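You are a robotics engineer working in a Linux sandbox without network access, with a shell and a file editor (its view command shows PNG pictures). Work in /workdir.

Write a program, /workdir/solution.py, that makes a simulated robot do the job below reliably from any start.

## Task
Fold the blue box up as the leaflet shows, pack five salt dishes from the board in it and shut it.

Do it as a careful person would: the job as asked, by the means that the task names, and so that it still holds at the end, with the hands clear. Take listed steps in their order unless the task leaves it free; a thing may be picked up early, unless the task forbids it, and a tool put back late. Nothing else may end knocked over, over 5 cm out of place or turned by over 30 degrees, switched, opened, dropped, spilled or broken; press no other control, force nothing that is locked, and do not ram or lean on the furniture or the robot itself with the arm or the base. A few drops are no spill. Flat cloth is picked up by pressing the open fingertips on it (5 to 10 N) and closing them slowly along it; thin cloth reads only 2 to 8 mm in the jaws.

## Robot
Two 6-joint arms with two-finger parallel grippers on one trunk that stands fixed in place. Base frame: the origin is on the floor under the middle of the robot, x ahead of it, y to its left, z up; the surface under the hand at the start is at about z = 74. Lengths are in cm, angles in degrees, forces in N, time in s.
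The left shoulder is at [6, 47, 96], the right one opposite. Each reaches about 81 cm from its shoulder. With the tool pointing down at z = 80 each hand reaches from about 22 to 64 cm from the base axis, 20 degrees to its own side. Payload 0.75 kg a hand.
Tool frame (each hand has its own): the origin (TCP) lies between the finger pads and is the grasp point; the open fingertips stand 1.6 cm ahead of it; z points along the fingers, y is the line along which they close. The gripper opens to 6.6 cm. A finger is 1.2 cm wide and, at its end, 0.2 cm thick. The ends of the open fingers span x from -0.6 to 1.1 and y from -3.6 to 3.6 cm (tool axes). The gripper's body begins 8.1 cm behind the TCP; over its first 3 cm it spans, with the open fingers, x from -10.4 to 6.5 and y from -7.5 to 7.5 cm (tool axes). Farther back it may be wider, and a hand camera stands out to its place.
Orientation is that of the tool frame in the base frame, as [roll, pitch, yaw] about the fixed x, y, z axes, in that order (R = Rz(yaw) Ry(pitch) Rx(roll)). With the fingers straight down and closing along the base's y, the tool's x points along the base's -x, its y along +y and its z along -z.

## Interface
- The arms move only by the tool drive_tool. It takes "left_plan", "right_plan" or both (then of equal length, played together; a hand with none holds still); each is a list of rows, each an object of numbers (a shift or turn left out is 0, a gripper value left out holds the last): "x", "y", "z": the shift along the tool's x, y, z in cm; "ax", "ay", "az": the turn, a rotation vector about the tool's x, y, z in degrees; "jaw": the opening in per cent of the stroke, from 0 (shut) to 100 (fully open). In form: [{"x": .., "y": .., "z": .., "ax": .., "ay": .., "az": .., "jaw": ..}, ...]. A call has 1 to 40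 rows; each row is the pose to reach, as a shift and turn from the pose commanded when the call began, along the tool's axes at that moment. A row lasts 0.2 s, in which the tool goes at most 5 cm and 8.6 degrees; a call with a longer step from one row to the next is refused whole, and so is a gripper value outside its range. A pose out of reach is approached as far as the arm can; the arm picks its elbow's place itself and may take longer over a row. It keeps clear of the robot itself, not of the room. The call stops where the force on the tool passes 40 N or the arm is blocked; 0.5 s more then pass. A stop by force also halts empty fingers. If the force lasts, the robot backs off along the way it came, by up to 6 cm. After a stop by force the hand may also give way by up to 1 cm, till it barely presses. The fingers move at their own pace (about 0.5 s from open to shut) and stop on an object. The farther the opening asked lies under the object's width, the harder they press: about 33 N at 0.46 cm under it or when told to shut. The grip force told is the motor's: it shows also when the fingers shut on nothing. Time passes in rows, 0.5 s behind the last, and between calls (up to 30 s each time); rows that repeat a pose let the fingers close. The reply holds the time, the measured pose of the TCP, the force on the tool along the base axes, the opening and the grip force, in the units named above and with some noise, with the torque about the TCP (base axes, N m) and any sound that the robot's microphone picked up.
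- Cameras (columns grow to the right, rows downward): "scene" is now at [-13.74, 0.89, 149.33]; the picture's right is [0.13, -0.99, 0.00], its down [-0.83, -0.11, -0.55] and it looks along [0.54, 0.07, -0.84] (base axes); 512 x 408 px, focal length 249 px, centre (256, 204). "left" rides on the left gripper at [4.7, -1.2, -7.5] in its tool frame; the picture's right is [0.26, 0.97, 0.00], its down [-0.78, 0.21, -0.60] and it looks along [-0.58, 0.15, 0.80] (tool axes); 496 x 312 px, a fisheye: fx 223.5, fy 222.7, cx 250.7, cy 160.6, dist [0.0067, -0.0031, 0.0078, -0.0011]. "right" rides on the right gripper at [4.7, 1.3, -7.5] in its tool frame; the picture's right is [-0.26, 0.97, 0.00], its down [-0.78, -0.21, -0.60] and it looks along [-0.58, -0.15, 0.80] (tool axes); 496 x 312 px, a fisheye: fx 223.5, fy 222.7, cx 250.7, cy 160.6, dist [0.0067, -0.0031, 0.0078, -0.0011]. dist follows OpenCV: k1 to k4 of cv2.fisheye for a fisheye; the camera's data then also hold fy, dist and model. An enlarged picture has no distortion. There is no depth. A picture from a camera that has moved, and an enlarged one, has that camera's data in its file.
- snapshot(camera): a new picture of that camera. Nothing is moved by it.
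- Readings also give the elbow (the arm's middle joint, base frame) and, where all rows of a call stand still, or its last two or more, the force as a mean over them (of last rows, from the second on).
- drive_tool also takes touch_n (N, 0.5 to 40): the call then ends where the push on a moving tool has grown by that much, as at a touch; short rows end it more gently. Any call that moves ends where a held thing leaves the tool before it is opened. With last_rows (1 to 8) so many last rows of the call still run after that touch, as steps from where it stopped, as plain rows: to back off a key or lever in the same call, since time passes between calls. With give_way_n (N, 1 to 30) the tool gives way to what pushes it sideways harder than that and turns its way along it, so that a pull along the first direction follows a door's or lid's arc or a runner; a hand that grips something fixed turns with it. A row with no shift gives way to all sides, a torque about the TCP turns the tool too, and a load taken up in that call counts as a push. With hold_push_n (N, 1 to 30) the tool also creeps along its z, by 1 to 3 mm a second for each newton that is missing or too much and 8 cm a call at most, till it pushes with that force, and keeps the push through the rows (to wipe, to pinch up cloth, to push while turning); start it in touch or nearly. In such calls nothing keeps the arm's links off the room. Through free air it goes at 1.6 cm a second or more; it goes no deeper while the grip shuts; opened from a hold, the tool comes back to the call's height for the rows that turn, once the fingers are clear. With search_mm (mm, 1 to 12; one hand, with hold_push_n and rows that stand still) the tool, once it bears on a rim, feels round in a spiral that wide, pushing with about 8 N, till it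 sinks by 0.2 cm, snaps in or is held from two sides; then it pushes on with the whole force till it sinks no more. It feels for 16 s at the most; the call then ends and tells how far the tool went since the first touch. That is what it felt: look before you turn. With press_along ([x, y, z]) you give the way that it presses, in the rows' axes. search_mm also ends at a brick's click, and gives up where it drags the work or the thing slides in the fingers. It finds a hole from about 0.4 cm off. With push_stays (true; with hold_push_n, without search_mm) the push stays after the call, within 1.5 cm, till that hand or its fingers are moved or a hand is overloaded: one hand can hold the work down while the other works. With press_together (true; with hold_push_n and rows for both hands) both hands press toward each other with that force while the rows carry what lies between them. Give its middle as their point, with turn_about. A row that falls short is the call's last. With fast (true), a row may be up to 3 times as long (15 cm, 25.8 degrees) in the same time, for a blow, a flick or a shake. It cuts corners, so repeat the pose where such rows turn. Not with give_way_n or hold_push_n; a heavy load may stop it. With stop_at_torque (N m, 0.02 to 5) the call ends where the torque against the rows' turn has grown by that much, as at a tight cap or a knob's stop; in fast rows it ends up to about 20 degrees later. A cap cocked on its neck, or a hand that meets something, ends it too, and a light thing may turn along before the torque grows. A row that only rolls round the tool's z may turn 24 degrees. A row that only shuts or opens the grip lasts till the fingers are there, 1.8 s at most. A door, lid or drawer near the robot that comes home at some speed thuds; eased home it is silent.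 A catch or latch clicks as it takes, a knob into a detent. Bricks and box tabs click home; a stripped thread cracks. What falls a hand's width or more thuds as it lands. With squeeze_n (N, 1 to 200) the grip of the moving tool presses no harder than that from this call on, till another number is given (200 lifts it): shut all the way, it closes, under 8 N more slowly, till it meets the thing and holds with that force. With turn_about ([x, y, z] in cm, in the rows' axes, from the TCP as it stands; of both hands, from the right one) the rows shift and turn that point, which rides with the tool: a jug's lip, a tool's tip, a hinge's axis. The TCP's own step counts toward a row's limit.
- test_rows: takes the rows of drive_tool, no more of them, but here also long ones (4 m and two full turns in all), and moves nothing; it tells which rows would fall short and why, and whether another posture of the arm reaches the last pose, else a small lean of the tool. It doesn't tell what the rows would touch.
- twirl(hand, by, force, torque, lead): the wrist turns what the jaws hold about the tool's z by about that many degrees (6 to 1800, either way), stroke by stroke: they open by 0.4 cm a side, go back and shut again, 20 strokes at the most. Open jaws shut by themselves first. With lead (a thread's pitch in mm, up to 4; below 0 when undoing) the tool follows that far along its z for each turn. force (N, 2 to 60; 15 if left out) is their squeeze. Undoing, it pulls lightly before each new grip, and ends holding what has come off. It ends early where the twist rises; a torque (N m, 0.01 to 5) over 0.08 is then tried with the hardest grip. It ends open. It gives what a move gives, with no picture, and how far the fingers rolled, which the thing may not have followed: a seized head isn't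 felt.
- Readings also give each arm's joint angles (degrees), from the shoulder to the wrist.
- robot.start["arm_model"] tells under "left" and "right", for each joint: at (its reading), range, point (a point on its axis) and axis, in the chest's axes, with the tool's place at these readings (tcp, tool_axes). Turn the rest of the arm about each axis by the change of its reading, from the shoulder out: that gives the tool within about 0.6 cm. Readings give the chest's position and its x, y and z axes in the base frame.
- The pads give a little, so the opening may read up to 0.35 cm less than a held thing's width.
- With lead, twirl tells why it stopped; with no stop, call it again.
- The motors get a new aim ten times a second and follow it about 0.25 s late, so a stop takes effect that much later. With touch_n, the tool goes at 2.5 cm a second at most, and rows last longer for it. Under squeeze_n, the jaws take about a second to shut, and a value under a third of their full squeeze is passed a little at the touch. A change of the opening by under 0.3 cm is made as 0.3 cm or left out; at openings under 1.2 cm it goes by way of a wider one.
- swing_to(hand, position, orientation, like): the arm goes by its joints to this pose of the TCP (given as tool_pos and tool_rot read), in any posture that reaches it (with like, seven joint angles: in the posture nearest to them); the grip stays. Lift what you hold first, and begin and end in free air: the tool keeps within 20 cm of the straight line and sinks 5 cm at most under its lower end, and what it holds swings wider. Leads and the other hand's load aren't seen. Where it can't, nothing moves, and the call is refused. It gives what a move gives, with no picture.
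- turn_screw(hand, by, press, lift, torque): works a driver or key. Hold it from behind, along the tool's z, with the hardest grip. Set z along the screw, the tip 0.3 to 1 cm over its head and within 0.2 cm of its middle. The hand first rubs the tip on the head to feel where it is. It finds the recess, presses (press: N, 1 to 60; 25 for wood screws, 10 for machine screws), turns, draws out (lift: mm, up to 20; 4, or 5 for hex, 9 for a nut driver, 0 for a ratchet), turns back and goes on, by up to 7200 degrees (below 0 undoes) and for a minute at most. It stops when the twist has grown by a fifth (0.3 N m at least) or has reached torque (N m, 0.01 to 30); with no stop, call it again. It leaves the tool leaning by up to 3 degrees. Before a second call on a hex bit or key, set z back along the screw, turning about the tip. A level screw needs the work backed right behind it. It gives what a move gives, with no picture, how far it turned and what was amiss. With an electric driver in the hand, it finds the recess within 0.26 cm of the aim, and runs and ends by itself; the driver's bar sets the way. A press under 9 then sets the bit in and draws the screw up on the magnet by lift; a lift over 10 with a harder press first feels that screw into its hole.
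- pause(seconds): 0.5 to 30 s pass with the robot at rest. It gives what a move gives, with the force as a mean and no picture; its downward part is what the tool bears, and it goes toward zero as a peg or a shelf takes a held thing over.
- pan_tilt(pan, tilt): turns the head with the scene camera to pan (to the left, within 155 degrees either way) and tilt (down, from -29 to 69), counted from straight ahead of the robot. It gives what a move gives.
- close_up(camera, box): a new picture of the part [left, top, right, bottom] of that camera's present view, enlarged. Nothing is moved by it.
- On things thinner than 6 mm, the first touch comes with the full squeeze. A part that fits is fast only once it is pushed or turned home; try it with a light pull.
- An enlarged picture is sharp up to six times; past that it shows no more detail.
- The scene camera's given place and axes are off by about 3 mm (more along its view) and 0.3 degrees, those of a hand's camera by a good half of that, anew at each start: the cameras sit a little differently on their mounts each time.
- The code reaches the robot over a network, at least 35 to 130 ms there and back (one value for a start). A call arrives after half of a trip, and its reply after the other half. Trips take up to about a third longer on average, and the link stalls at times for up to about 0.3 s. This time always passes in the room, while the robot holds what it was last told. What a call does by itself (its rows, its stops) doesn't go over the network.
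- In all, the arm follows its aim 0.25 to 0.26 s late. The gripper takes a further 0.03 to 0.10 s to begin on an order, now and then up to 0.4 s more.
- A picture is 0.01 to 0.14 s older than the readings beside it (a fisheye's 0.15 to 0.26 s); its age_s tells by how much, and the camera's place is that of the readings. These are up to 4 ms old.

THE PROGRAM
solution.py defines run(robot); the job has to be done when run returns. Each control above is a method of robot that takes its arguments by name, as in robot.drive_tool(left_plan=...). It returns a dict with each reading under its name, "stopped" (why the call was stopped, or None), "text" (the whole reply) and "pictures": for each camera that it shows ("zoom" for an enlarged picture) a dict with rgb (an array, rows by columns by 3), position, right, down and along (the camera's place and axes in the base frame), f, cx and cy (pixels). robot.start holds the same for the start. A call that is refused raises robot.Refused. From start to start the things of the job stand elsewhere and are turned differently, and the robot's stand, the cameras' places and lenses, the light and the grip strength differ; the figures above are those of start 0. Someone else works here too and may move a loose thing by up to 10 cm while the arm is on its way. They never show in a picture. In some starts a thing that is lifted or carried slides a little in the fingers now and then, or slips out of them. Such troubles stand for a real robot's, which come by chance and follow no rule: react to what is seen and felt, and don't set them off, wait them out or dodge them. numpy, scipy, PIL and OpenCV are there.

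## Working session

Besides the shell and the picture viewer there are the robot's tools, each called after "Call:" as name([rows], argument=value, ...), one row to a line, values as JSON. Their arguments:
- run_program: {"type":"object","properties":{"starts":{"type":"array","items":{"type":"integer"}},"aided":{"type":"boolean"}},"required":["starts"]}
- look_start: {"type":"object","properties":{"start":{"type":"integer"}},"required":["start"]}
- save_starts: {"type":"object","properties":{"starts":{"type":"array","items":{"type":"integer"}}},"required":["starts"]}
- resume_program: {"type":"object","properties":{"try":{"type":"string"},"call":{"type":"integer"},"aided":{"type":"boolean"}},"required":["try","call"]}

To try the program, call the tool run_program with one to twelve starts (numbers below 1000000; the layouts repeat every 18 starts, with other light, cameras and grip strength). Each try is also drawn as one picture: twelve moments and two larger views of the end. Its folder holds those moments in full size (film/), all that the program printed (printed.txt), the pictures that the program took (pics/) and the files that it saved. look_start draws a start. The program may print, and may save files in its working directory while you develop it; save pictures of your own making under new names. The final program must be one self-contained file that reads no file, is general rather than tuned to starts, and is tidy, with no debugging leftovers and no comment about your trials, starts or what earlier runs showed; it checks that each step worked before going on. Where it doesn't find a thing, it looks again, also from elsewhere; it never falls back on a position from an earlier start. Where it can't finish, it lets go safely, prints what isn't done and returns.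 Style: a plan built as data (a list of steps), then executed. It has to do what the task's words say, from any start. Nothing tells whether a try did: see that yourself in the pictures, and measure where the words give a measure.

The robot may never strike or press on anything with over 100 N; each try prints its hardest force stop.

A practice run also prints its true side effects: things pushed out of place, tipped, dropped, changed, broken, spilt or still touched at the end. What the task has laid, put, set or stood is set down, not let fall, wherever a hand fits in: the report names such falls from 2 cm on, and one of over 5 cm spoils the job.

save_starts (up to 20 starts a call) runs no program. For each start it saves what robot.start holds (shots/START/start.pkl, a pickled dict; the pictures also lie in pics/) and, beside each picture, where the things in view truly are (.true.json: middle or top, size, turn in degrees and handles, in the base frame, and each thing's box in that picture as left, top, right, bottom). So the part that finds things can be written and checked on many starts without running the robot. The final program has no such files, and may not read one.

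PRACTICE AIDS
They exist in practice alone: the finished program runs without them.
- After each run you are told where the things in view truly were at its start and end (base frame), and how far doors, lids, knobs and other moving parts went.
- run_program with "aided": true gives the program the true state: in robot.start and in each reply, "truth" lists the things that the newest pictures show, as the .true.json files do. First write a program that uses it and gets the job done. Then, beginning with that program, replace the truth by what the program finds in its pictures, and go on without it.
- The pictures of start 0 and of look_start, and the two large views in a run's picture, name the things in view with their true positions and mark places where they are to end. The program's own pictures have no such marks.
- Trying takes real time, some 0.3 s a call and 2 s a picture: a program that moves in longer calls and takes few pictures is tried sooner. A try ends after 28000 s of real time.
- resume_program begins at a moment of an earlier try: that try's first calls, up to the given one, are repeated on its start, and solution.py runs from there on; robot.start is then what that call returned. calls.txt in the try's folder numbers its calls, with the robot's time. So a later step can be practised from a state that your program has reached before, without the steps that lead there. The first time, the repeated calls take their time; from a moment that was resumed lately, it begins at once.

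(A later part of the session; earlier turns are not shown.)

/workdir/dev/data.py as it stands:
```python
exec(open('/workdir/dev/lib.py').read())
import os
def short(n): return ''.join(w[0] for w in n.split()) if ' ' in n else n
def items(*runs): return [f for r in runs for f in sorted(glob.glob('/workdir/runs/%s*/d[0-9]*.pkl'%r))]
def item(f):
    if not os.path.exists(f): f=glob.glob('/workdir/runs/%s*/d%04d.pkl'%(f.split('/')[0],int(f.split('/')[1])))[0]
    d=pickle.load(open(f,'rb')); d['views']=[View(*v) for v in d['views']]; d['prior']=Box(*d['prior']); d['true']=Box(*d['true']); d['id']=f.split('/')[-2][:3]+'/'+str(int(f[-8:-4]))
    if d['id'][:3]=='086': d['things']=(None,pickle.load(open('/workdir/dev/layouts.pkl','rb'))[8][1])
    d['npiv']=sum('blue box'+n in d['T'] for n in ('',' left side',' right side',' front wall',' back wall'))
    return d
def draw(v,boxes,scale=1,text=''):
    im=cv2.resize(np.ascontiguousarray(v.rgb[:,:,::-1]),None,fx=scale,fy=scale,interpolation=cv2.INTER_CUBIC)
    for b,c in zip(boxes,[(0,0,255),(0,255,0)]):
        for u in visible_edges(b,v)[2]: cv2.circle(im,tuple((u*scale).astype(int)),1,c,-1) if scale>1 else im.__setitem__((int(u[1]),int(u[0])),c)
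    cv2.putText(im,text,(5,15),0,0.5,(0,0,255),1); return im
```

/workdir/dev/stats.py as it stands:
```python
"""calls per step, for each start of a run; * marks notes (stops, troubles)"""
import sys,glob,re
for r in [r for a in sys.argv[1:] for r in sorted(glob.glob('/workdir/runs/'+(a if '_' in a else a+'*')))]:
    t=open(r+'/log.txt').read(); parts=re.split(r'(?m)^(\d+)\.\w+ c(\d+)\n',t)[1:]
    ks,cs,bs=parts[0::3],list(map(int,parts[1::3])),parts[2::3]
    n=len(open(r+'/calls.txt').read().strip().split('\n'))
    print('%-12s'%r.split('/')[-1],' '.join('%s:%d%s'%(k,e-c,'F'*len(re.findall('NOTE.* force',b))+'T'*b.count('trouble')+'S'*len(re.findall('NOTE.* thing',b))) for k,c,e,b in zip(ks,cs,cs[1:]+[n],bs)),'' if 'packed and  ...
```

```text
truly, at the start (base frame, cm): blue box middle [38.5, -24.3, 74.1], turned -105.0 degrees; salt dish middle [40.5, 4.0, 76.4], turned 4.0 degrees; blue box inside top [38.6, -24.4, 74.3], turned -105.0 degrees; salt dish middle [47.3, 16.4, 76.4], turned 4.0 degrees; salt dish middle [39.4, 19.9, 76.4], turned 4.0 degrees; salt dish middle [39.9, 11.9, 76.4], turned 4.0 degrees; salt dish middle [47.8, 8.5, 76.4], turned 4.0 degrees; blue box left front ear middle [34.4, -7.6, 74.1], turned to 0.0 degrees (shut 90.0, open 0.0); board middle [43.7, 12.2, 74.6], turned 4.0 degrees; blue box left side middle [42.3, -9.7, 74.1], turned to 0.0 degrees (shut 90.0, open 0.0); blue box front wall middle [30.6, -22.2, 74.1], turned to -0.0 degrees (shut 90.0, open 0.0); blue box wall top middle [28.4, -21.6, 74.1], turned to -0.0 degrees (shut 90.0, open 0.0); blue box inner wall middle [26.2, -21.1, 74.1], turned to 0.0 degrees (shut 90.0, open 0.0); blue box left back ear middle [50.1, -11.8, 74.1], turned to 0.0 degrees (shut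 90.0, open 0.0); blue box back wall middle [46.3, -26.4, 74.1], turned to -0.0 degrees (shut 90.0, open 0.0); blue box left lid wing middle [57.5, -14.8, 74.1], turned to 0.0 degrees (shut 90.0, open 0.0)
truly, at the end (base frame, cm): blue box middle [35.9, -14.0, 74.1], turned -179.0 degrees; blue box inside top [35.9, -14.1, 74.3], turned -179.0 degrees; orange t-shirt middle [61.4, 38.2, 77.2], its own corners (two of the hem, then the upper outer ends) [[60.9, 46.1, 74.1], [61.9, 38.9, 74.1], [51.6, 33.2, 74.1], [69.1, 43.7, 74.1]], the middle of its top edge [59.2, 29.8, 74.5], 21% lying open; blue box back wall middle [36.1, -20.2, 76.1], turned to 87.0 degrees (shut 90.0, open 0.0); blue box lid middle [35.9, -14.7, 77.8], turned to 95.9 degrees (shut 90.0, open 0.0); blue box right lid wing middle [23.2, -14.8, 76.3], turned to 89.0 degrees (shut 90.0, open 0.0); blue box right side middle [22.8, -14.3, 76.1], turned to 91.8 degrees (shut 90.0, open 0.0); blue box left side middle [49.0, -13.6, 76.1], turned to 90.7 degrees (shut 90.0, open 0.0); board middle [43.7, 12.6, 74.6], turned 4.0 degrees; blue box wall top middle [35.8, -8.1, 78.1], turned to 87.1 degrees (shut 90.0, open 0.0); blue box lid flap middle [35.8, -8.9, 75.9], turned to 83.4 degrees (shut 90.0, open 0.0); blue box inner wall middle [35.8, -8.5, 76.2], turned to 91.8 degrees (shut 90.0, open 0.0); blue box front wall middle [35.8, -7.8, 76.1], turned to 89.2 degrees (shut 90.0, open 0.0); blue box right front ear middle [25.1, -8.4, 76.0], turned to 89.5 degrees (shut 90.0, open 0.0)
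truly, parts that move: blue box left front ear turns from 90 (shut) to 0 (open) degrees: 0 at the start, -76 to 140.4 on the way, 89.5 at the end; blue box left side turns from 90 (shut) to 0 (open) degrees: 0 at the start, 0 to 159.7 on the way, 90.7 at the end; blue box front wall turns from 90 (shut) to 0 (open) degrees: -0 at the start, -0 to 90.9 on the way, 89.2 at the end; blue box wall top turns from 90 (shut) to 0 (open) degrees: -0 at the start, -0 to 99 on the way, 87.1 at the end; blue box inner wall turns from 90 (shut) to 0 (open) degrees: 0 at the start, 0 to 110 on the way, 91.8 at the end; blue box left back ear turns from 90 (shut) to 0 (open) degrees: 0 at the start, -75.9 to 144.3 on the way, 89.3 at the end; blue box back wall turns from 90 (shut) to 0 (open) degrees: -0 at the start, -0.5 to 90.7 on the way, 87 at the end; blue box left lid wing turns from 90 (shut) to 0 (open) degrees: 0 at the start, 0 to 147.6 on the way, 87.6 at the end

start 63: the program ran to its end; ended at 1283 s after 612 calls; force stops 1, the hardest at 40 N; side effects: none; picture: runs/115_start63/film.png
truly, at the start (base frame, cm): blue box middle [32.1, -18.4, 74.1], turned -115.0 degrees; salt dish middle [40.8, 12.1, 76.4], turned -92.0 degrees; blue box inside top [32.3, -18.5, 74.3], turned -115.0 degrees; salt dish middle [48.8, 11.8, 76.4], turned -92.0 degrees; salt dish middle [52.6, 4.1, 76.4], turned -92.0 degrees; salt dish middle [44.6, 4.3, 76.4], turned -92.0 degrees; salt dish middle [56.8, 11.5, 76.4], turned -92.0 degrees; blue box lid middle [46.3, -25.2, 74.1], turned to -0.0 degrees (shut 90.0, open 0.0); blue box back wall middle [39.4, -21.9, 74.1], turned to -0.0 degrees (shut 90.0, open 0.0); blue box lid flap middle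 [52.8, -28.3, 74.1], turned to -0.0 degrees (shut 90.0, open 0.0); blue box right lid wing middle [40.4, -38.0, 74.1], turned to 0.0 degrees (shut 90.0, open 0.0); blue box left lid wing middle [52.6, -12.5, 74.1], turned to 0.0 degrees (shut 90.0, open 0.0); blue box right back ear middle [32.9, -35.5, 74.1], turned to 0.0 degrees (shut 90.0, open 0.0); blue box left back ear middle [45.9, -8.3, 74.1], turned to 0.0 degrees (shut 90.0, open 0.0); blue box right side middle [25.6, -32.1, 74.1], turned to 0.0 degrees (shut 90.0, open 0.0); blue box left side middle [38.6, -4.8, 74.1], turned to 0.0 degrees (shut 90.0, open 0.0)
truly, at the end (base frame, cm): blue box inside top [35.2, -13.2, 74.3], turned -179.0 degrees; orange t-shirt middle [56.4, 38.2, 77.2], its own corners (two of the hem, then the upper outer ends) [[55.9, 46.1, 74.1], [56.9, 38.9, 74.1], [46.6, 33.2, 74.1], [64.1, 43.7, 74.1]], the middle of its top edge [54.2, 29.8, 74.5], 21% lying open; blue box back wall middle [35.3, -19.3, 76.1], turned to 86.9 degrees (shut 90.0, open 0.0); blue box lid middle [35.2, -13.7, 77.8], turned to 95.9 degrees (shut 90.0, open 0.0); blue box right lid wing middle [22.5, -13.7, 76.3], turned to 88.6 degrees (shut 90.0, open 0.0); blue box left side middle [48.4, -12.8, 76.1], turned to 90.1 degrees (shut 90.0, open 0.0); blue box right side middle [22.1, -13.2, 76.1], turned to 90.7 degrees (shut 90.0, open 0.0); blue box lid flap middle [35.2, -8.0, 75.9], turned to 83.3 degrees (shut 90.0, open 0.0); blue box wall top middle [35.1, -7.2, 78.1], turned to 89.9 degrees (shut 90.0, open 0.0); blue box inner wall middle [35.2, -7.5, 76.2], turned to 89.0 degrees (shut 90.0, open 0.0); blue box front wall middle [35.1, -6.8, 76.1], turned to 89.2 degrees (shut 90.0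, open 0.0); box leaflet middle [73.4, -24.5, 87.3], turned -79.0 degrees; board middle [48.8, 8.7, 74.6], turned -90.0 degrees
truly, parts that move: blue box lid turns from 90 (shut) to 0 (open) degrees: -0 at the start, -0.6 to 96.4 on the way, 95.9 at the end; blue box back wall turns from 90 (shut) to 0 (open) degrees: -0 at the start, -0.3 to 90.6 on the way, 86.9 at the end; blue box lid flap turns from 90 (shut) to 0 (open) degrees: -0 at the start, -11.1 to 114.1 on the way, 83.3 at the end; blue box right lid wing turns from 90 (shut) to 0 (open) degrees: 0 at the start, -2.9 to 152 on the way, 88.6 at the end; blue box left lid wing turns from 90 (shut) to 0 (open) degrees: 0 at the start, -0.6 to 146.7 on the way, 87.2 at the end; blue box right back ear turns from 90 (shut) to 0 (open) degrees: 0 at the start, -78.9 to 149.3 on the way, 89.3 at the end; blue box left back ear turns from 90 (shut) to 0 (open) degrees: 0 at the start, -46.1 to 142.9 on the way, 89.3 at the end; blue box right side turns from 90 (shut) to 0 (open) degrees: 0 at the start, 0 to 160.8 on the way, 90.7 at the end

start 64: the program ran to its end; ended at 1330 s after 634 calls; force stops 2, the hardest at 40 N; side effects: none; picture: runs/115_start64/film.png
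truly, at the start (base frame, cm): blue box middle [33.1, -27.0, 74.1], turned -110.0 degrees; salt dish middle [38.9, 6.9, 76.4], turned -3.0 degrees; blue box inside top [33.2, -27.1, 74.3], turned -110.0 degrees; salt dish middle [38.5, -1.1, 76.4], turned -3.0 degrees; salt dish middle [46.7, 10.5, 76.4], turned -3.0 degrees; salt dish middle [39.3, 14.9, 76.4], turned -3.0 degrees; salt dish middle [46.3, 2.5, 76.4], turned -3.0 degrees; blue box back wall middle [40.7, -29.8, 74.1], turned to -0.0 degrees (shut 90.0, open 0.0); blue box front wall middle [25.4, -24.3, 74.1], turned to -0.0 degrees (shut 90.0, open 0.0); blue box left side middle [38.2, -12.8, 74.1], turned to 0.0 degrees (shut 90.0, open 0.0); blue box left back ear middle [45.7, -15.5, 74.1], turned to 0.0 degrees (shut 90.0, open 0.0); blue box lid middle [47.9, -32.3, 74.1], turned to -0.0 degrees (shut 90.0, open 0.0); blue box wall top middle [23.3, -23.5, 74.1], turned to -0.0 degrees (shut 90.0, open 0.0); blue box inner wall middle [21.2, -22.7, 74.1], turned to 0.0 degrees (shut 90.0, open 0.0); blue box left front ear middle [30.4, -10.0, 74.1], turned to 0.0 degrees (shut 90.0, open 0.0); board middle [42.7, 6.7, 74.6], turned -3.0 degrees
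truly, at the end (base frame, cm): blue box middle [35.7, -11.8, 74.1], turned -172.0 degrees; blue box inside top [35.7, -11.9, 74.3], turned -172.0 degrees; orange t-shirt middle [56.4, 33.2, 77.2], its own corners (two of the hem, then the upper outer ends) [[55.9, 41.1, 74.1], [56.9, 33.9, 74.1], [46.6, 28.2, 74.1], [64.1, 38.7, 74.1]], the middle of its top edge [54.2, 24.8, 74.5], 21% lying open; blue box back wall middle [36.6, -18.0, 76.1], turned to 86.9 degrees (shut 90.0, open 0.0); blue box lid middle [35.8, -12.5, 77.8], turned to 95.7 degrees (shut 90.0, open 0.0); blue box right lid wing middle [23.2, -14.1, 76.4], turned to 90.1 degrees (shut 90.0, open 0.0); blue box right side middle [22.7, -13.7, 76.1], turned to 90.4 degrees (shut 90.0, open 0.0); blue box left side middle [48.7, -9.9, 76.1], turned to 90.2 degrees (shut 90.0, open 0.0); board middle [42.9, 9.5, 74.6], turned -1.0 degrees; blue box lid flap middle [35.0, -6.8, 76.0], turned to 83.7 degrees (shut 90.0, open 0.0); blue box wall top middle [34.8, -6.0, 78.1], turned to 86.6 degrees (shut 90.0, open 0.0); blue box inner wall middle [34.9, -6.4, 76.2], turned to 92.3 degrees (shut 90.0, open 0.0); blue box right front ear middle [24.2, -7.5, 76.1], turned to 89.5 degrees (shut 90.0, open 0.0)
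truly, parts that move: blue box back wall turns from 90 (shut) to 0 (open) degrees: -0 at the start, -0.5 to 90.6 on the way, 86.9 at the end; blue box front wall turns from 90 (shut) to 0 (open) degrees: -0 at the start, -0 to 90.9 on the way, 89.2 at the end; blue box left side turns from 90 (shut) to 0 (open) degrees: 0 at the start, -0.1 to 159.1 on the way, 90.2 at the end; blue box left back ear turns from 90 (shut) to 0 (open) degrees: 0 at the start, -74.2 to 145.9 on the way, 89.3 at the end; blue box lid turns from 90 (shut) to 0 (open) degrees: -0 at the start, -0.4 to 95.7 on the way, 95.7 at the end; blue box wall top turns from 90 (shut) to 0 (open) degrees: -0 at the start, -0 to 97.5 on the way, 86.6 at the end; blue box inner wall turns from 90 (shut) to 0 (open) degrees: 0 at the start, 0 to 110.2 on the way, 92.3 at the end; blue box left front ear turns from 90 (shut) to 0 (open) degrees: 0 at the start, -74.2 to 157.5 on the way, 89.5 at the end

start 66: the program ran to its end; ended at 1361 s after 655 calls; force stops 4, the hardest at 47 N; side effects: none; picture: runs/115_start66/film.png
truly, at the start (base frame, cm): blue box middle [34.4, -23.1, 74.1], turned -119.0 degrees; salt dish middle [41.2, 11.1, 76.4], turned -89.0 degrees; blue box inside top [34.6, -23.2, 74.3], turned -119.0 degrees; salt dish middle [49.2, 11.2, 76.4], turned -89.0 degrees; salt dish middle [37.3, 3.4, 76.4], turned -89.0 degrees; salt dish middle [45.3, 3.5, 76.4], turned -89.0 degrees; salt dish middle [33.2, 11.0, 76.4], turned -89.0 degrees; board middle [41.3, 7.3, 74.6], turned -89.0 degrees; blue box front wall middle [27.3, -19.1, 74.1], turned to -0.0 degrees (shut 90.0, open 0.0); blue box wall top middle [25.3, -18.0, 74.1], turned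 to -0.0 degrees (shut 90.0, open 0.0); blue box inner wall middle [23.4, -16.9, 74.1], turned to 0.0 degrees (shut 90.0, open 0.0); blue box left front ear middle [34.7, -5.9, 74.1], turned to 0.0 degrees (shut 90.0, open 0.0); blue box left side middle [41.8, -9.9, 74.1], turned to 0.0 degrees (shut 90.0, open 0.0); blue box back wall middle [41.5, -27.1, 74.1], turned to -0.0 degrees (shut 90.0, open 0.0); blue box left back ear middle [48.8, -13.9, 74.1], turned to 0.0 degrees (shut 90.0, open 0.0); blue box right front ear middle [19.8, -32.2, 74.1], turned to 0.0 degrees (shut 90.0, open 0.0)
truly, at the end (base frame, cm): blue box inside top [35.3, -12.6, 74.3], turned -179.0 degrees; orange t-shirt middle [56.4, 38.2, 77.2], its own corners (two of the hem, then the upper outer ends) [[55.9, 46.1, 74.1], [56.9, 38.9, 74.1], [46.6, 33.2, 74.1], [64.1, 43.7, 74.1]], the middle of its top edge [54.2, 29.8, 74.5], 21% lying open; blue box back wall middle [35.4, -18.7, 76.1], turned to 87.0 degrees (shut 90.0, open 0.0); blue box lid middle [35.3, -13.2, 77.7], turned to 96.2 degrees (shut 90.0, open 0.0); blue box right lid wing middle [22.6, -13.3, 76.3], turned to 91.0 degrees (shut 90.0, open 0.0); blue box left side middle [48.4, -12.2, 76.1], turned to 91.0 degrees (shut 90.0, open 0.0); blue box right side middle [22.2, -12.8, 76.1], turned to 91.8 degrees (shut 90.0, open 0.0); board middle [41.2, 8.4, 74.6], turned -88.0 degrees; blue box lid flap middle [35.2, -7.5, 75.9], turned to 83.2 degrees (shut 90.0, open 0.0); blue box wall top middle [35.1, -6.6, 78.1], turned to 89.0 degrees (shut 90.0, open 0.0); blue box inner wall middle [35.1, -7.0, 76.2], turned to 90.0 degrees (shut 90.0, open 0.0)
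truly, parts that move: blue box front wall turns from 90 (shut) to 0 (open) degrees: -0 at the start, -0 to 90.9 on the way, 89.2 at the end; blue box wall top turns from 90 (shut) to 0 (open) degrees: -0 at the start, -0 to 98.8 on the way, 89 at the end; blue box inner wall turns from 90 (shut) to 0 (open) degrees: 0 at the start, 0 to 107.8 on the way, 90 at the end; blue box left front ear turns from 90 (shut) to 0 (open) degrees: 0 at the start, -75.6 to 142.9 on the way, 89.5 at the end; blue box left side turns from 90 (shut) to 0 (open) degrees: 0 at the start, -0.1 to 159.6 on the way, 91 at the end; blue box back wall turns from 90 (shut) to 0 (open) degrees: -0 at the start, -1 to 90.6 on the way, 87 at the end; blue box left back ear turns from 90 (shut) to 0 (open) degrees: 0 at the start, -75.6 to 148.7 on the way, 89.3 at the end; blue box right front ear turns from 90 (shut) to 0 (open) degrees: 0 at the start, -77.6 to 148.2 on the way, 89.5 at the end

start 67: the program ran to its end; ended at 1337 s after 730 calls; force stops 1, the hardest at 40 N; side effects: none; picture: runs/115_start67/film.png
truly, at the start (base frame, cm): blue box middle [32.9, -14.4, 74.1], turned -62.0 degrees; salt dish middle [43.1, 25.4, 76.4], turned -86.0 degrees; blue box inside top [33.1, -14.3, 74.3], turned -62.0 degrees; salt dish middle [51.1, 25.9, 76.4], turned -86.0 degrees; salt dish middle [39.6, 17.5, 76.4], turned -86.0 degrees; salt dish middle [47.6, 18.0, 76.4], turned -86.0 degrees; salt dish middle [35.1, 24.8, 76.4], turned -86.0 degrees; orange t-shirt middle [56.4, 48.2, 77.2], its own corners (two of the hem, then the upper outer ends) [[55.9, 56.1, 74.1], [56.8, 48.9, 74.1], [46.6, 43.3, 74.1], [64.1, 53.7, 74.1]], the middle of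 its top edge [54.2, 39.8, 74.5], 21% lying open; board middle [43.4, 21.6, 74.6], turned -86.0 degrees; blue box left side middle [25.8, -1.1, 74.1], turned to 0.0 degrees (shut 90.0, open 0.0); blue box left back ear middle [32.9, 2.7, 74.1], turned to 0.0 degrees (shut 90.0, open 0.0); blue box left front ear middle [18.5, -5.0, 74.1], turned to 0.0 degrees (shut 90.0, open 0.0); blue box left lid wing middle [40.4, 5.6, 74.1], turned to 0.0 degrees (shut 90.0, open 0.0); blue box back wall middle [40.1, -10.6, 74.1], turned to -0.0 degrees (shut 90.0, open 0.0); blue box front wall middle [25.8, -18.2, 74.1], turned to -0.0 degrees (shut 90.0, open 0.0); blue box wall top middle [23.7, -19.3, 74.1], turned to -0.0 degrees (shut 90.0, open 0.0)
truly, at the end (base frame, cm): blue box inside top [35.0, -14.5, 74.3], turned -179.0 degrees; orange t-shirt middle [56.4, 48.2, 77.2], its own corners (two of the hem, then the upper outer ends) [[55.9, 56.1, 74.1], [56.8, 48.9, 74.1], [46.6, 43.3, 74.1], [64.1, 53.7, 74.1]], the middle of its top edge [54.2, 39.8, 74.5], 21% lying open; blue box back wall middle [35.1, -20.6, 76.1], turned to 86.9 degrees (shut 90.0, open 0.0); board middle [43.4, 21.6, 74.6], turned -86.0 degrees; blue box lid middle [35.1, -15.1, 77.8], turned to 95.4 degrees (shut 90.0, open 0.0); blue box right lid wing middle [22.4, -15.0, 76.4], turned to 90.2 degrees (shut 90.0, open 0.0); blue box right side middle [21.9, -14.5, 76.1], turned to 91.3 degrees (shut 90.0, open 0.0); blue box left side middle [48.2, -14.2, 76.1], turned to 89.6 degrees (shut 90.0, open 0.0); blue box lid flap middle [35.0, -9.3, 76.1], turned to 84.0 degrees (shut 90.0, open 0.0); blue box wall top middle [35.0, -8.5, 78.1], turned to 89.2 degrees (shut 90.0, open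 0.0); blue box inner wall middle [35.0, -8.9, 76.2], turned to 89.8 degrees (shut 90.0, open 0.0); blue box front wall middle [35.0, -8.2, 76.1], turned to 89.2 degrees (shut 90.0, open 0.0)
truly, parts that move: blue box left side turns from 90 (shut) to 0 (open) degrees: 0 at the start, -0.1 to 154.5 on the way, 89.6 at the end; blue box left back ear turns from 90 (shut) to 0 (open) degrees: 0 at the start, -59.3 to 141.3 on the way, 89.3 at the end; blue box left front ear turns from 90 (shut) to 0 (open) degrees: 0 at the start, -59.3 to 140 on the way, 82.6 at the end; blue box left lid wing turns from 90 (shut) to 0 (open) degrees: 0 at the start, -0.3 to 148.7 on the way, 87.8 at the end; blue box back wall turns from 90 (shut) to 0 (open) degrees: -0 at the start, -0.3 to 90.6 on the way, 86.9 at the end; blue box front wall turns from 90 (shut) to 0 (open) degrees: -0 at the start, -0 to 90.7 on the way, 89.2 at the end; blue box wall top turns from 90 (shut) to 0 (open) degrees: -0 at the start, -0 to 98.8 on the way, 89.2 at the end; blue box right front ear turns from 90 (shut) to 0 (open) degrees: 0 at the start, -78.9 to 150.4 on the way, 89.5 at the end

start 70: the program ran to its end; ended at 1345 s after 534 calls; force stops 0; side effects: none; picture: runs/115_start70/film.png
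truly, at the start (base frame, cm): blue box middle [32.9, -14.2, 74.1], turned -103.0 degrees; salt dish middle [33.7, 20.9, 76.4], turned -93.0 degrees; blue box inside top [33.1, -14.3, 74.3], turned -103.0 degrees; salt dish middle [41.7, 20.5, 76.4], turned -93.0 degrees; salt dish middle [45.3, 12.7, 76.4], turned -93.0 degrees; salt dish middle [37.3, 13.1, 76.4], turned -93.0 degrees; salt dish middle [49.7, 20.1, 76.4], turned -93.0 degrees; blue box left side middle [36.3, 0.5, 74.1], turned to 0.0 degrees (shut 90.0, open 0.0); board middle [41.5, 16.7, 74.6], turned -93.0 degrees; blue box back wall middle [40.9, -16.0, 74.1], turned to -0.0 degrees (shut 90.0, open 0.0); blue box left back ear middle [44.1, -1.3, 74.1], turned to 0.0 degrees (shut 90.0, open 0.0); blue box front wall middle [25.0, -12.4, 74.1], turned to -0.0 degrees (shut 90.0, open 0.0); blue box left front ear middle [28.2, 2.3, 74.1], turned to 0.0 degrees (shut 90.0, open 0.0); blue box wall top middle [22.8, -11.9, 74.1], turned to -0.0 degrees (shut 90.0, open 0.0); blue box inner wall middle [20.6, -11.4, 74.1], turned to 0.0 degrees (shut 90.0, open 0.0); blue box left lid wing middle [51.7, -4.0, 74.1], turned to 0.0 degrees (shut 90.0, open 0.0)
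truly, at the end (base frame, cm): blue box middle [36.1, -14.0, 74.1], turned -178.0 degrees; salt dish middle [44.9, -16.8, 75.5], turned -31.0 degrees; blue box inside top [36.1, -14.1, 74.3], turned -178.0 degrees; salt dish middle [36.3, -17.0, 75.5], turned -129.0 degrees; salt dish middle [27.8, -17.1, 75.5], turned -172.0 degrees; salt dish middle [33.7, 20.9, 76.4], turned -93.0 degrees; salt dish middle [49.7, 20.1, 76.4], turned -93.0 degrees; blue box lid flap middle [36.5, -27.0, 87.9], turned to 66.7 degrees (shut 90.0, open 0.0); orange t-shirt middle [56.4, 48.2, 77.2], its own corners (two of the hem, then the upper outer ends) [[55.9, 56.1, 74.1], [56.8, 48.9, 74.1], [46.6, 43.3, 74.1], [64.1, 53.7, 74.1]], the middle of its top edge [54.2, 39.8, 74.5], 21% lying open; blue box lid middle [36.4, -25.6, 81.6], turned to 29.5 degrees (shut 90.0, open 0.0); blue box right lid wing middle [23.7, -24.8, 82.4], turned to 92.3 degrees (shut 90.0, open 0.0); blue box left lid wing middle [49.1, -24.1, 82.4], turned to 88.7 degrees (shut 90.0, open 0.0); blue box back wall middle [36.3, -21.7, 75.3], turned to 35.9 degrees (shut 90.0, open 0.0); blue box right back ear middle [25.4, -20.2, 76.0], turned to 87.9 degrees (shut 90.0, open 0.0); blue box left back ear middle [47.2, -19.6, 76.1], turned to 86.1 degrees (shut 90.0, open 0.0); board middle [41.5, 16.7, 74.6], turned -93.0 degrees
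truly, parts that move: blue box left side turns from 90 (shut) to 0 (open) degrees: 0 at the start, 0 to 157.5 on the way, 90.3 at the end; blue box back wall turns from 90 (shut) to 0 (open) degrees: -0 at the start, -0.1 to 90.6 on the way, 35.9 at the end; blue box left back ear turns from 90 (shut) to 0 (open) degrees: 0 at the start, -68.9 to 145.9 on the way, 86.1 at the end; blue box front wall turns from 90 (shut) to 0 (open) degrees: -0 at the start, -0 to 90.8 on the way, 89.2 at the end; blue box left front ear turns from 90 (shut) to 0 (open) degrees: 0 at the start, -68.9 to 145.8 on the way, 89.5 at the end; blue box wall top turns from 90 (shut) to 0 (open) degrees: -0 at the start, -0 to 98.9 on the way, 89.8 at the end; blue box inner wall turns from 90 (shut) to 0 (open) degrees: 0 at the start, 0 to 107.2 on the way, 89.2 at the end; blue box left lid wing turns from 90 (shut) to 0 (open) degrees: 0 at the start, 0 to 149.3 on the way, 88.7 at the end
```

```bash
cd /workdir; python3 dev/stats.py 115; for s in 54 55 59 70; do echo == $s; cat runs/115_start$s/printed.txt | tail -5; done
```

```text
115_start54  1:38 2:12 3:31 4:20F 5:20 6:20 7:27 8:17 9:32 10:22 11:17 12:26 13:15 14:61 15:29 16:21 17:19 18:25 19:20 20:20 21:20 22:20 23:120FFFFFFFTTTT FAIL
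115_start55  1:28 2:11 3:21 4:21F 5:20 6:20 7:14 8:26 9:32 10:21 11:17 12:27 13:15 14:20 15:29 16:21 17:18 18:23 19:20 20:20 21:36T 22:20 23:37 
115_start56  1:29 2:12 3:32 4:19F 5:20 6:20 7:27 8:15 9:24 10:30 11:16 12:83TT 13:13 14:20 15:29 16:21 17:20 18:24 19:55T 20:20 21:20 22:20 23:36 
115_start57  0:10 1:42 2:12 3:32 4:18 5:20 6:18 7:28 8:26 9:31 10:31 11:16 12:25 13:15 14:20 15:29 16:22 17:19 18:24 19:19 20:20 21:20 22:20 23:59T 24:15 
115_start58  0:9 1:36 2:12 3:32 4:18 5:20 6:20 7:27 8:26 9:13 10:22 11:16 12:24 13:15 14:21 15:29 16:21 17:20 18:23 19:20 20:20 21:20 22:20 23:33 24:13 
115_start59  1:29 2:11 3:32 4:19F 5:20 6:20 7:28 8:25 9:24 10:21 11:17 12:53T 13:13 14:20 15:29 16:21 17:19 18:32 19:40 20:20 21:20 22:19 23:140FFFFFFFFFFFFFFFFTTTTT FAIL
115_start61  0:10 1:37 2:12 3:31 4:18F 5:20 6:20 7:27 8:48 9:13 10:31 11:16 12:25 13:15 14:20 15:29 16:21 17:19 18:31 19:20 20:20 21:20 22:20 23:33 24:13 
115_start63  0:10 1:47 2:12 3:31 4:20F 5:20 6:20 7:28 8:13 9:16 10:22 11:17 12:53T 13:14 14:20 15:29 16:21 17:19 18:24 19:20 20:20 21:20 22:20 23:35 24:13 
115_start64  0:10 1:28 2:12 3:32 4:21FF 5:20 6:14 7:28 8:26 9:13 10:65 11:17 12:27 13:15 14:21 15:29 16:21 17:19 18:23 19:20 20:19 21:40 22:20 23:33 24:13 
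115_start66  0:10 1:65FFFT 2:12 3:32 4:20F 5:20 6:19 7:28 8:37 9:13 10:22 11:17 12:60T 13:13 14:21 15:29 16:21 17:19 18:23 19:19 20:20 21:20 22:20 23:34 24:13 
115_start67  1:35 2:23 3:34 4:21F 5:34 6:36 7:40 8:17 9:19 10:37 11:31 12:38 13:15 14:20 15:48 16:20 17:19 18:54 19:39 20:24 21:19 22:22 23:37 
115_start70  1:29 2:12 3:22 4:18 5:20 6:19 7:14 8:14 9:13 10:30 11:17 12:27 13:15 14:20 15:39 16:21 17:19 18:67T 19:40 20:19 21:11TTTTTTT FAIL
== 54
== 55
== 59
== 70
```

```bash
cd /workdir; source dev/show.sh; cat dev/show.sh; echo; show 115_start54 23 5000; echo ======; grep -n "" runs/115_start54/log.txt | tail -40 | cut -c1-260
```

```text
show () 
{ 
    echo "== $1 step $2";
    awk -v a="^$2\\\\." -v b="^$(($2+1))\\\\." '$0~a{f=1} $0~b{f=0} f' runs/$1/detail.txt | grep -v "take \|put " | tr -s ' ' | tr '\n' '|' | cut -c1-${3:-1200};
    echo
}

== 115_start54 step 23
23.shut_lid c580| right lowering 1.2 [0, 0]| left guiding 1.5 [15, 0, -90, 45]| lower 60 0.87 2.0| lower 70 1.05 10| lower 60 0.64 2.0| lower 70 0.96 10| lower 60 0.48 2.0| lower 70 0.4 10| [606] (35.6 -11.9 -89) back=30 lid=132 rfe=90 rw=106 ERR pose 1.27 0.3 lid 88/132 back 78/30 tuck 47/63 rw 91/106 MISFIT 43| [607] (35.6 -11.9 -89) rbe=172 ERR pose 1.21 0.3 front 74/90 top 103/84 lid 104/132 back 80/29 tuck 49/63 rw 91/106 rbe 86/172 MISFIT 23| [608] (35.7 -11.8 -90) MISFIT 29| [609] (35.7 -11.8 -90) MISFIT 23| [610] (35.7 -11.8 -89) MISFIT 29| lower 75 0.07 10| lower 80 0.41 12| lower 85 0.84 14| [628] (34.9 -9.5 -88) top=85 inner=94 lid=82 rs=89 ERR pose 1.70 0.0 top 105/85 inner 106/94 front 66/89 tuck 100/65 lid 35/82 back 76/31| right lowering 0.3 [-15, 0]| left guiding 1.2 [15, 0, -90, 45]| [630] (34.9 -9.5 -88) ERR pose 1.70 0.1 top 105/85 front 66/89 tuck 100/65 inner 104/94 lid 35/82| [634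] (35.1 -11.3 -89) ERR pose 1.42 0.1 top 104/85 front 69/89 lid 33/81 tuck 102/65 back 75/30 MISFIT 12| trouble the box keeps moving| right slide -0.1 [-3, -5]| [637] (35.1 -11.3 -89) rbe=103 rw=93 ERR pose 1.61 0.2 top 105/85 front 68/89 tuck 102/65 lid 33/81 rbe 86/103| NOTE 639 r1 r force| NOTE 642 r3 r force| NOTE 644 r6 r force| trouble the fingers shut on nothing| [651] (35.4 -10.6 -90) top=94 inner=85 ERR pose 1.67 1.1 top 107/94 tuck 37/65 inner 104/85 front 69/89 lid 43/80 rbe 86/103| right slide -0.2 [-3, 5]| [654] (35.4 -10.6 -90) ERR pose 1.64 1.1 top 105/94 inner 104/85 front 71/89 tuck 37/65 lid 44/80 rbe 86/103| NOTE 657 r2 r force| [663] (36.7 -15.1 -88) lid=73 ERR pose 1.08 1.5 top 104/93 front 69/89 inner 101/86 tuck 37/65 rbe 86/103 lid 47/73| right slide -0.2 [-3, -5]| [665] (36.7 -15.0 -88) back=25 ERR pose 1.20 1.2 top 104/93 inner 101/86 front 69/89 tuck 39/65 lid 47/73 back 53/25| NOTE 667 r1 r force| NOTE 670 r2 r force| NOTE 672 r4 r force| trouble the fingers shut on nothing| [679] (36.7 -14.6 -88) ERR pose 1.29 0.1 inner 103/84 front 71/89 lid 45/72| right slide -0.1 [-3, -5]| [682] (36.7 -14.6 -88) ERR pose 1.27 0.2 inner 103/84 front 71/89 lid 45/72 back 56/26 rbe 86/103| trouble the fingers shut on nothing| [690] (36.9 -17.2 -95) lid=76 ERR pose 1.70 0.2 top 107/95 front 64/89 inner 104/84 lid 50/76 rbe 86/103 MISFIT 21| [693] (36.9 -17.2 -95) back=13 ERR pose 1.70 0.4 top 108/95 front 64/89 inner 106/84 tuck 59/65 lid 90/76 rbe 86/103 back 7/13 MISFIT 18| [696] (36.9 -17.2 -95) ERR pose 1.71 0.2 top 108/95 front 64/89 inner 106/84 tuck 56/65 lid 86/76 rbe 86/103 MISFIT 20|Could not shut the lid: the fingers shut on nothing.|Not done: shut the lid|cpu 80 of 102|

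======
67:22.pack_dish c560
68:   dishes 0+5 
69:23.shut_lid c580
70:  [606] (35.6 -11.9 -89) back=30 lid=132 rfe=90 rw=106 ERR pose 1.27 0.3 lid 88/132 back 78/30 tuck 47/63 rw 91/106 MISFIT 43
71:  [607] (35.6 -11.9 -89) rbe=172 ERR pose 1.21 0.3 front 74/90 top 103/84 lid 104/132 back 80/29 tuck 49/63 rw 91/106 rbe 86/172 MISFIT 23
72:  [608] (35.7 -11.8 -90)  MISFIT 29
73:  [609] (35.7 -11.8 -90)  MISFIT 23
74:  [610] (35.7 -11.8 -89)  MISFIT 29
75:  [628] (34.9 -9.5 -88) top=85 inner=94 lid=82 rs=89 ERR pose 1.70 0.0 top 105/85 inner 106/94 front 66/89 tuck 100/65 lid 35/82 back 76/31
76:   right lowering 0.3 [-15, 0]
77:  [630] (34.9 -9.5 -88)  ERR pose 1.70 0.1 top 105/85 front 66/89 tuck 100/65 inner 104/94 lid 35/82
78:  [634] (35.1 -11.3 -89)  ERR pose 1.42 0.1 top 104/85 front 69/89 lid 33/81 tuck 102/65 back 75/30 MISFIT 12
79:   trouble the box keeps moving
80:   right slide -0.1 [-3, -5]
81:  [637] (35.1 -11.3 -89) rbe=103 rw=93 ERR pose 1.61 0.2 top 105/85 front 68/89 tuck 102/65 lid 33/81 rbe 86/103
82:  NOTE 639 r1 r force
83:  NOTE 642 r3 r force
84:  NOTE 644 r6 r force
85:   trouble the fingers shut on nothing
86:  [651] (35.4 -10.6 -90) top=94 inner=85 ERR pose 1.67 1.1 top 107/94 tuck 37/65 inner 104/85 front 69/89 lid 43/80 rbe 86/103
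87:   right slide -0.2 [-3, 5]
88:  [654] (35.4 -10.6 -90)  ERR pose 1.64 1.1 top 105/94 inner 104/85 front 71/89 tuck 37/65 lid 44/80 rbe 86/103
89:  NOTE 657 r2 r force
90:  [663] (36.7 -15.1 -88) lid=73 ERR pose 1.08 1.5 top 104/93 front 69/89 inner 101/86 tuck 37/65 rbe 86/103 lid 47/73
91:   right slide -0.2 [-3, -5]
92:  [665] (36.7 -15.0 -88) back=25 ERR pose 1.20 1.2 top 104/93 inner 101/86 front 69/89 tuck 39/65 lid 47/73 back 53/25
93:  NOTE 667 r1 r force
94:  NOTE 670 r2 r force
95:  NOTE 672 r4 r force
96:   trouble the fingers shut on nothing
97:  [679] (36.7 -14.6 -88)  ERR pose 1.29 0.1 inner 103/84 front 71/89 lid 45/72
98:   right slide -0.1 [-3, -5]
99:  [682] (36.7 -14.6 -88)  ERR pose 1.27 0.2 inner 103/84 front 71/89 lid 45/72 back 56/26 rbe 86/103
100:   trouble the fingers shut on nothing
101:  [690] (36.9 -17.2 -95) lid=76 ERR pose 1.70 0.2 top 107/95 front 64/89 inner 104/84 lid 50/76 rbe 86/103 MISFIT 21
102:  [693] (36.9 -17.2 -95) back=13 ERR pose 1.70 0.4 top 108/95 front 64/89 inner 106/84 tuck 59/65 lid 90/76 rbe 86/103 back 7/13 MISFIT 18
103:  [696] (36.9 -17.2 -95)  ERR pose 1.71 0.2 top 108/95 front 64/89 inner 106/84 tuck 56/65 lid 86/76 rbe 86/103 MISFIT 20
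104:Could not shut the lid: the fingers shut on nothing.
105:Not done: shut the lid
106:cpu 80 of 102
```

```bash
cd /workdir; cat runs/115_start55/log.txt | cut -c1-230
```

```text
   box (31.6 -17.6 9) board [41.5 13. ] 90.0 leaflet [63. -6.] 0.0 5
1.peel_side c48
  [76] rs=23
2.fold_side c76
  [87] rs=55
3.crease_by_lever c87
  [108] ls=24 lw=6
4.fold_side c108
  NOTE 120 r3 l force
  [129] (34.4 -17.0 8) ls=96 lfe=-43 lbe=-43
5.fold_side c129
  [149] rs=95 rfe=-43 rbe=-43
6.fold_ear c149
  [169] rs=92 rbe=89
7.fold_ear c169
  [183] rfe=81
8.fold_ear c183
  [197] (32.8 -16.0 5) ls=91 lbe=72
  [209] (31.2 -15.3 -1) lbe=85
9.fold_ear c209
  [230] (35.6 -16.9 1) lfe=55
  [241] (36.6 -16.3 7) lfe=86
10.crease_by_lever c241
  [262] front=20 rfe=87
11.raise_front c262
  [279] front=41
12.roll_front c279
  NOTE 300  click, click
  [306] front=89 top=79 inner=100 ERR top 52/79
13.crease_back c306
  [321] back=18
14.raise_back c321
  [341] back=49 lid=38
15.fold_wing c341
  [370] (35.4 -13.1 -90) top=87 inner=92 rw=91
16.fold_wing c370
  [391] top=92 inner=87 lw=88 ERR top 78/92
17.fold_tuck c391
  [398] lid=32
  [409] tuck=66
18.pack_dish c409
   dishes 5+0 
  [425] back=37
   dishes 4+1 
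19.pack_dish c432
  [435]  ERR top 80/92
   dishes 3+2 
20.pack_dish c452
  [455]  ERR top 80/92
   dishes 2+3 
21.pack_dish c472
  [475]  ERR top 80/92
   trouble a dish is not where it was seen
   dishes 1+4 
22.pack_dish c508
  [521]  ERR top 78/91
   dishes 0+5 
23.shut_lid c528
  [530]  ERR top 78/91
  [541] (35.4 -13.9 -88) back=91 lid=66 lbe=90
  [563] (35.7 -14.3 -88) back=87 lid=96 tuck=83
The box is folded, packed and shut.
cpu 54 of 75
```

```bash
cd /workdir; awk '/^20\./{f=1} /^23\./{f=0} f' runs/115_start55/detail.txt | cut -c1-220; sed -n '470,512p' runs/115_start55/calls.txt | cut -c1-200; ls runs/115_start55/pics | tail -40 | tr '\n' ' '
```

```text
20.pack_dish c452
   left take 0.9 [-37.7]
   left take 0.7 [-37.7]
   left take 0.6 [-12.7]
   left put 0.7 [-91.8]
  [455]  ERR top 80/92
   gap 3.84
   gap 3.84
   gap 3.84
   dishes 2+3 
21.pack_dish c472
   left take 0.6 [-61.3]
   left take 0.7 [-61.3]
   left take 0.7 [-61.3]
   left take 0.7 [-61.3]
   left put 0.6 [-80.4]
  [475]  ERR top 80/92
   trouble a dish is not where it was seen
   right slide 1.5 [-3, 5]
   left take 0.6 [-61.3]
   left take 0.7 [-61.3]
   left take 0.7 [-61.3]
   left take 0.7 [-61.3]
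   left put 0.7 [-80.7]
   gap 3.43
   gap 3.43
   gap 3.43
   dishes 1+4 
22.pack_dish c508
   left take 1.5 [-27.3]
   left take 1.5 [-27.3]
   left take 1.5 [-2.3]
   left put 0.6 [-67.4]
   gap 3.56
   gap 3.56
  [521]  ERR top 78/91
   gap 3.56
   dishes 0+5 
470 1042.2 s drive_tool
471 1042.2 s close_up
472 1042.5 s close_up
473 1042.9 s close_up
474 1047.0 s drive_tool
475 1047.1 s close_up
476 1048.3 s pause
477 1048.4 s snapshot
478 1052.4 s drive_tool
479 1058.1 s drive_tool
480 1058.2 s close_up
481 1059.9 s drive_tool
482 1060.7 s drive_tool
483 1062.1 s drive_tool
484 1065.2 s drive_tool
485 1066.3 s pause
486 1069.0 s drive_tool
487 1069.1 s close_up
488 1075.0 s drive_tool
489 1075.3 s close_up
490 1079.3 s drive_tool
491 1079.4 s close_up
492 1080.7 s pause
493 1080.8 s snapshot
494 1083.6 s drive_tool
495 1084.3 s drive_tool
496 1086.3 s drive_tool
497 1088.5 s drive_tool
498 1089.3 s drive_tool
499 1094.7 s drive_tool
500 1095.5 s drive_tool
501 1095.6 s close_up
502 1098.2 s drive_tool
503 1098.9 s drive_tool
504 1100.5 s drive_tool
505 1102.3 s drive_tool
506 1108.3 s drive_tool
507 1108.4 s close_up
508 1108.6 s close_up
509 1108.9 s close_up
510 1112.5 s drive_tool
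511 1112.6 s close_up
512 1113.9 s pause
535_zoom.json 535_zoom.png 542_zoom.json 542_zoom.png 544_zoom.json 544_zoom.png 546_zoom.json 546_zoom.png 548_left.json 548_left.png 556_zoom.json 556_zoom.png 563_zoom.json 563_zoom.png 564_zoom.json 564_zoom.png 565_zoom.json 565_zoom.png 567_zoom.json 567_zoom.png 569_left.json 569_left.png 577_zoom.json 577_zoom.png 583_zoom.json 583_zoom.png 584_zoom.json 584_zoom.png 586_zoom.json 586_zoom.png 590_zoom.json 590_zoom.png 598_zoom.json 598_zoom.png 616_zoom.json 616_zoom.png 618_left.json 618_left.png 620_right.json 620_right.png 
```

View /workdir/runs/115_start55/film.png

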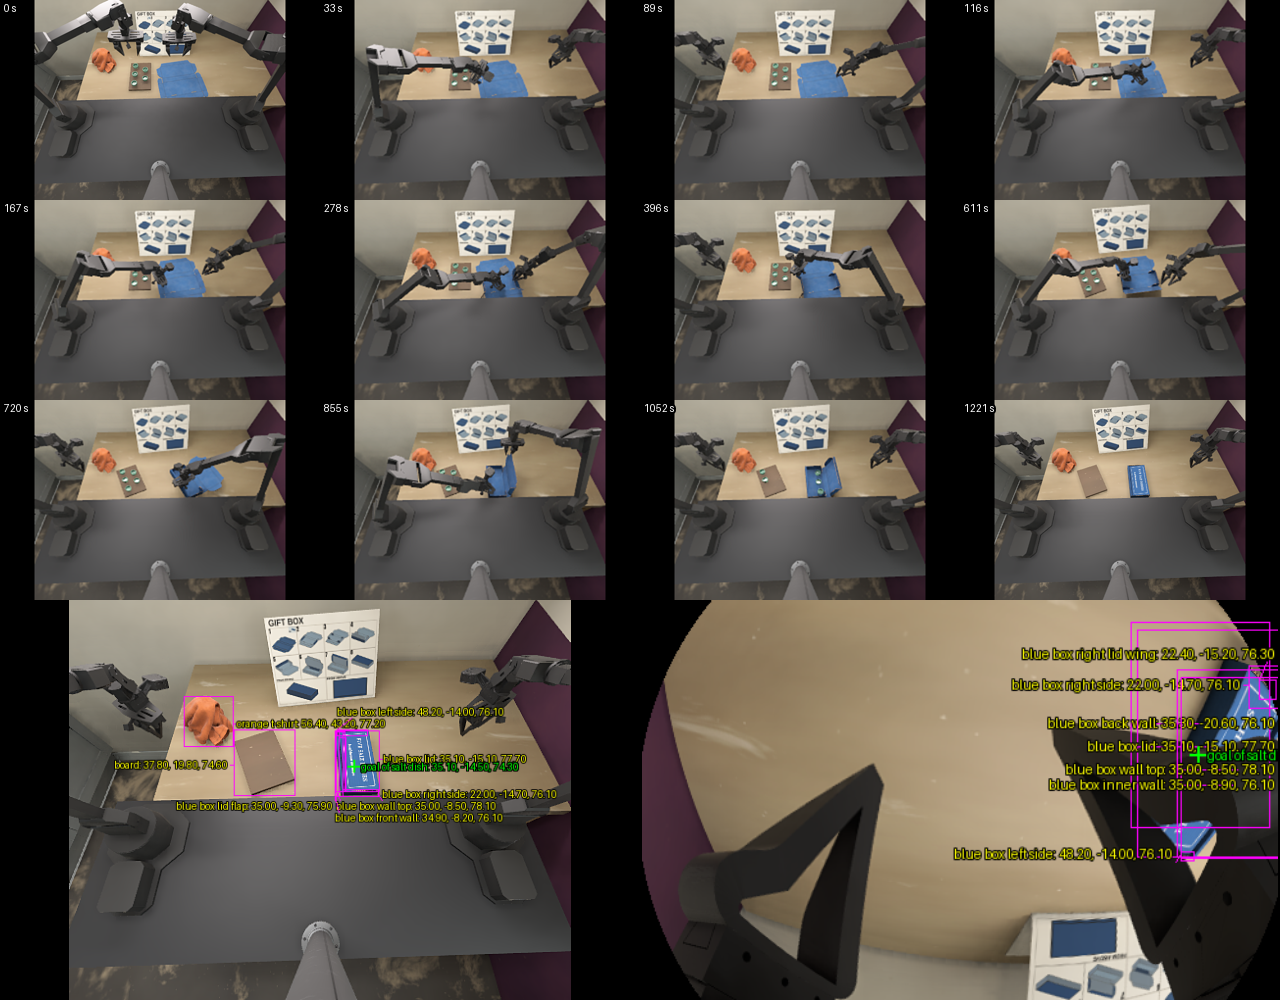

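```bash
cd /workdir; awk '/^8\./{f=1} /^12\./{f=0} f' runs/115_start55/detail.txt | cut -c1-220; cat dev/pics.py; ls runs/115_start55/pics | grep png | tr '\n' ' '; sed -n '183,262p' runs/115_start55/calls.txt | awk '{printf "%s:%s:%s ", $1,$2,substr($4,1,2)}'
```

```text
8.fold_ear c183
   right ear 0.7 [125, 0, 0]
  [197] (32.8 -16.0 5) ls=91 lbe=72
   right ear 1.5 [152, 0, 180]
  [209] (31.2 -15.3 -1) lbe=85
9.fold_ear c209
   right slide 1.5 [0, 0]
   right ear 1.1 [152, 0, 0]
  [230] (35.6 -16.9 1) lfe=55
   right ear 1.5 [152, 0, 0]
  [241] (36.6 -16.3 7) lfe=86
10.crease_by_lever c241
   right lever 1.5 [50, -5]
   left pin 0.6 [[-7.3, 1.0], 25, 24, -12]
  [262] front=20 rfe=87
11.raise_front c262
   right under_flap 1.5 [-12.4, 10, 30, -12]
   left holder 1.5 [6.6, [4.5, 6.0], -25, 30]
  [279] front=41
exec(open('/workdir/dev/data.py').read())
ims=[]
for a in sys.argv[1:]:
    r,ns=a.split(':')
    for n in ns.split(','):
        d=item('/workdir/runs/%s/d%04d.pkl'%(r,int(n))); im=cv2.resize(np.ascontiguousarray(d['views'][0].rgb[:,:,::-1]),(420,335)); cv2.putText(im,r[4:]+' '+n,(5,18),0,0.6,(0,0,255),2); ims.append(im)
cv2.imwrite('/workdir/v/a.png',sheet(ims,3))
000_left.png 000_right.png 000_scene.png 004_scene.png 005_zoom.png 009_left.png 013_left.png 017_left.png 021_left.png 025_left.png 030_right.png 034_right.png 037_right.png 041_right.png 047_right.png 051_right.png 055_right.png 057_zoom.png 058_scene.png 059_zoom.png 060_scene.png 061_zoom.png 063_zoom.png 071_zoom.png 076_zoom.png 082_zoom.png 091_zoom.png 093_left.png 096_right.png 098_zoom.png 104_zoom.png 106_left.png 109_right.png 112_zoom.png 118_zoom.png 129_zoom.png 131_left.png 133_right.png 137_zoom.png 143_zoom.png 154_zoom.png 156_left.png 158_right.png 163_zoom.png 168_zoom.png 176_zoom.png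 178_left.png 180_right.png 184_zoom.png 189_zoom.png 199_zoom.png 201_left.png 203_right.png 205_zoom.png 214_zoom.png 216_left.png 218_right.png 223_zoom.png 233_zoom.png 235_right.png 238_zoom.png 246_zoom.png 248_right.png 250_zoom.png 258_zoom.png 260_zoom.png 269_zoom.png 271_right.png 273_zoom.png 281_zoom.png 283_right.png 287_zoom.png 291_zoom.png 301_zoom.png 303_left.png 305_right.png 308_zoom.png 313_zoom.png 320_zoom.png 322_left.png 324_right.png 327_zoom.png 333_zoom.png 348_zoom.png 350_left.png 352_right.png 358_zoom.png 366_zoom.png 368_right.png 370_zoom.png 378_zoom.png 380_zoom.png 387_zoom.png 389_right.png 392_zoom.png 399_zoom.png 402_zoom.png 407_zoom.png 416_zoom.png 418_left.png 420_right.png 424_zoom.png 429_zoom.png 438_zoom.png 440_left.png 442_right.png 445_zoom.png 450_zoom.png 457_zoom.png 459_left.png 461_right.png 465_zoom.png 467_zoom.png 469_right.png 478_zoom.png 484_zoom.png 485_zoom.png 486_zoom.png 488_zoom.png 490_left.png 498_zoom.png 505_zoom.png 506_zoom.png 507_zoom.png 509_zoom.png 511_left.png 519_zoom.png 525_zoom.png 526_zoom.png 527_zoom.png 529_zoom.png 531_left.png 535_zoom.png 542_zoom.png 544_zoom.png 546_zoom.png 548_left.png 556_zoom.png 563_zoom.png 564_zoom.png 565_zoom.png 567_zoom.png 569_left.png 577_zoom.png 583_zoom.png 584_zoom.png 586_zoom.png 590_zoom.png 598_zoom.png 616_zoom.png 618_left.png 620_right.png 183:376.1:sn 184:379.7:dr 185:385.5:dr 186:392.3:dr 187:392.4:cl 188:394.4:dr 189:395.1:dr 190:396.5:dr 191:403.9:dr 192:407.7:dr 193:415.2:pa 194:419.4:dr 195:419.5:cl 196:420.6:pa 197:420.6:sn 198:429.4:dr 199:433.0:dr 200:433.1:cl 201:434.8:dr 202:435.6:dr 203:437.2:dr 204:442.7:dr 205:450.3:pa 206:455.7:dr 207:455.8:cl 208:456.9:pa 209:457.0:sn 210:464.6:dr 211:464.6:cl 212:466.4:dr 213:467.2:dr 214:468.6:dr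 215:471.8:dr 216:472.9:pa 217:474.9:dr 218:475.0:cl 219:478.7:dr 220:478.7:cl 221:480.5:dr 222:481.3:dr 223:482.7:dr 224:490.2:dr 225:495.2:dr 226:502.7:pa 227:508.1:dr 228:508.2:cl 229:509.3:pa 230:509.4:sn 231:512.7:dr 232:512.8:cl 233:514.5:dr 234:515.3:dr 235:516.7:dr 236:523.1:dr 237:530.6:pa 238:536.0:dr 239:536.1:cl 240:537.2:pa 241:537.3:sn 242:544.2:dr 243:551.4:dr 244:551.5:cl 245:552.9:dr 246:554.8:dr 247:557.6:dr 248:557.7:cl 249:560.4:dr 250:561.2:dr 251:562.6:dr 252:564.8:dr 253:571.3:pa 254:572.9:dr 255:574.9:dr 256:576.3:dr 257:578.0:dr 258:578.1:cl 259:579.2:pa 260:579.3:sn 261:580.4:pa 262:580.5:sn 
```

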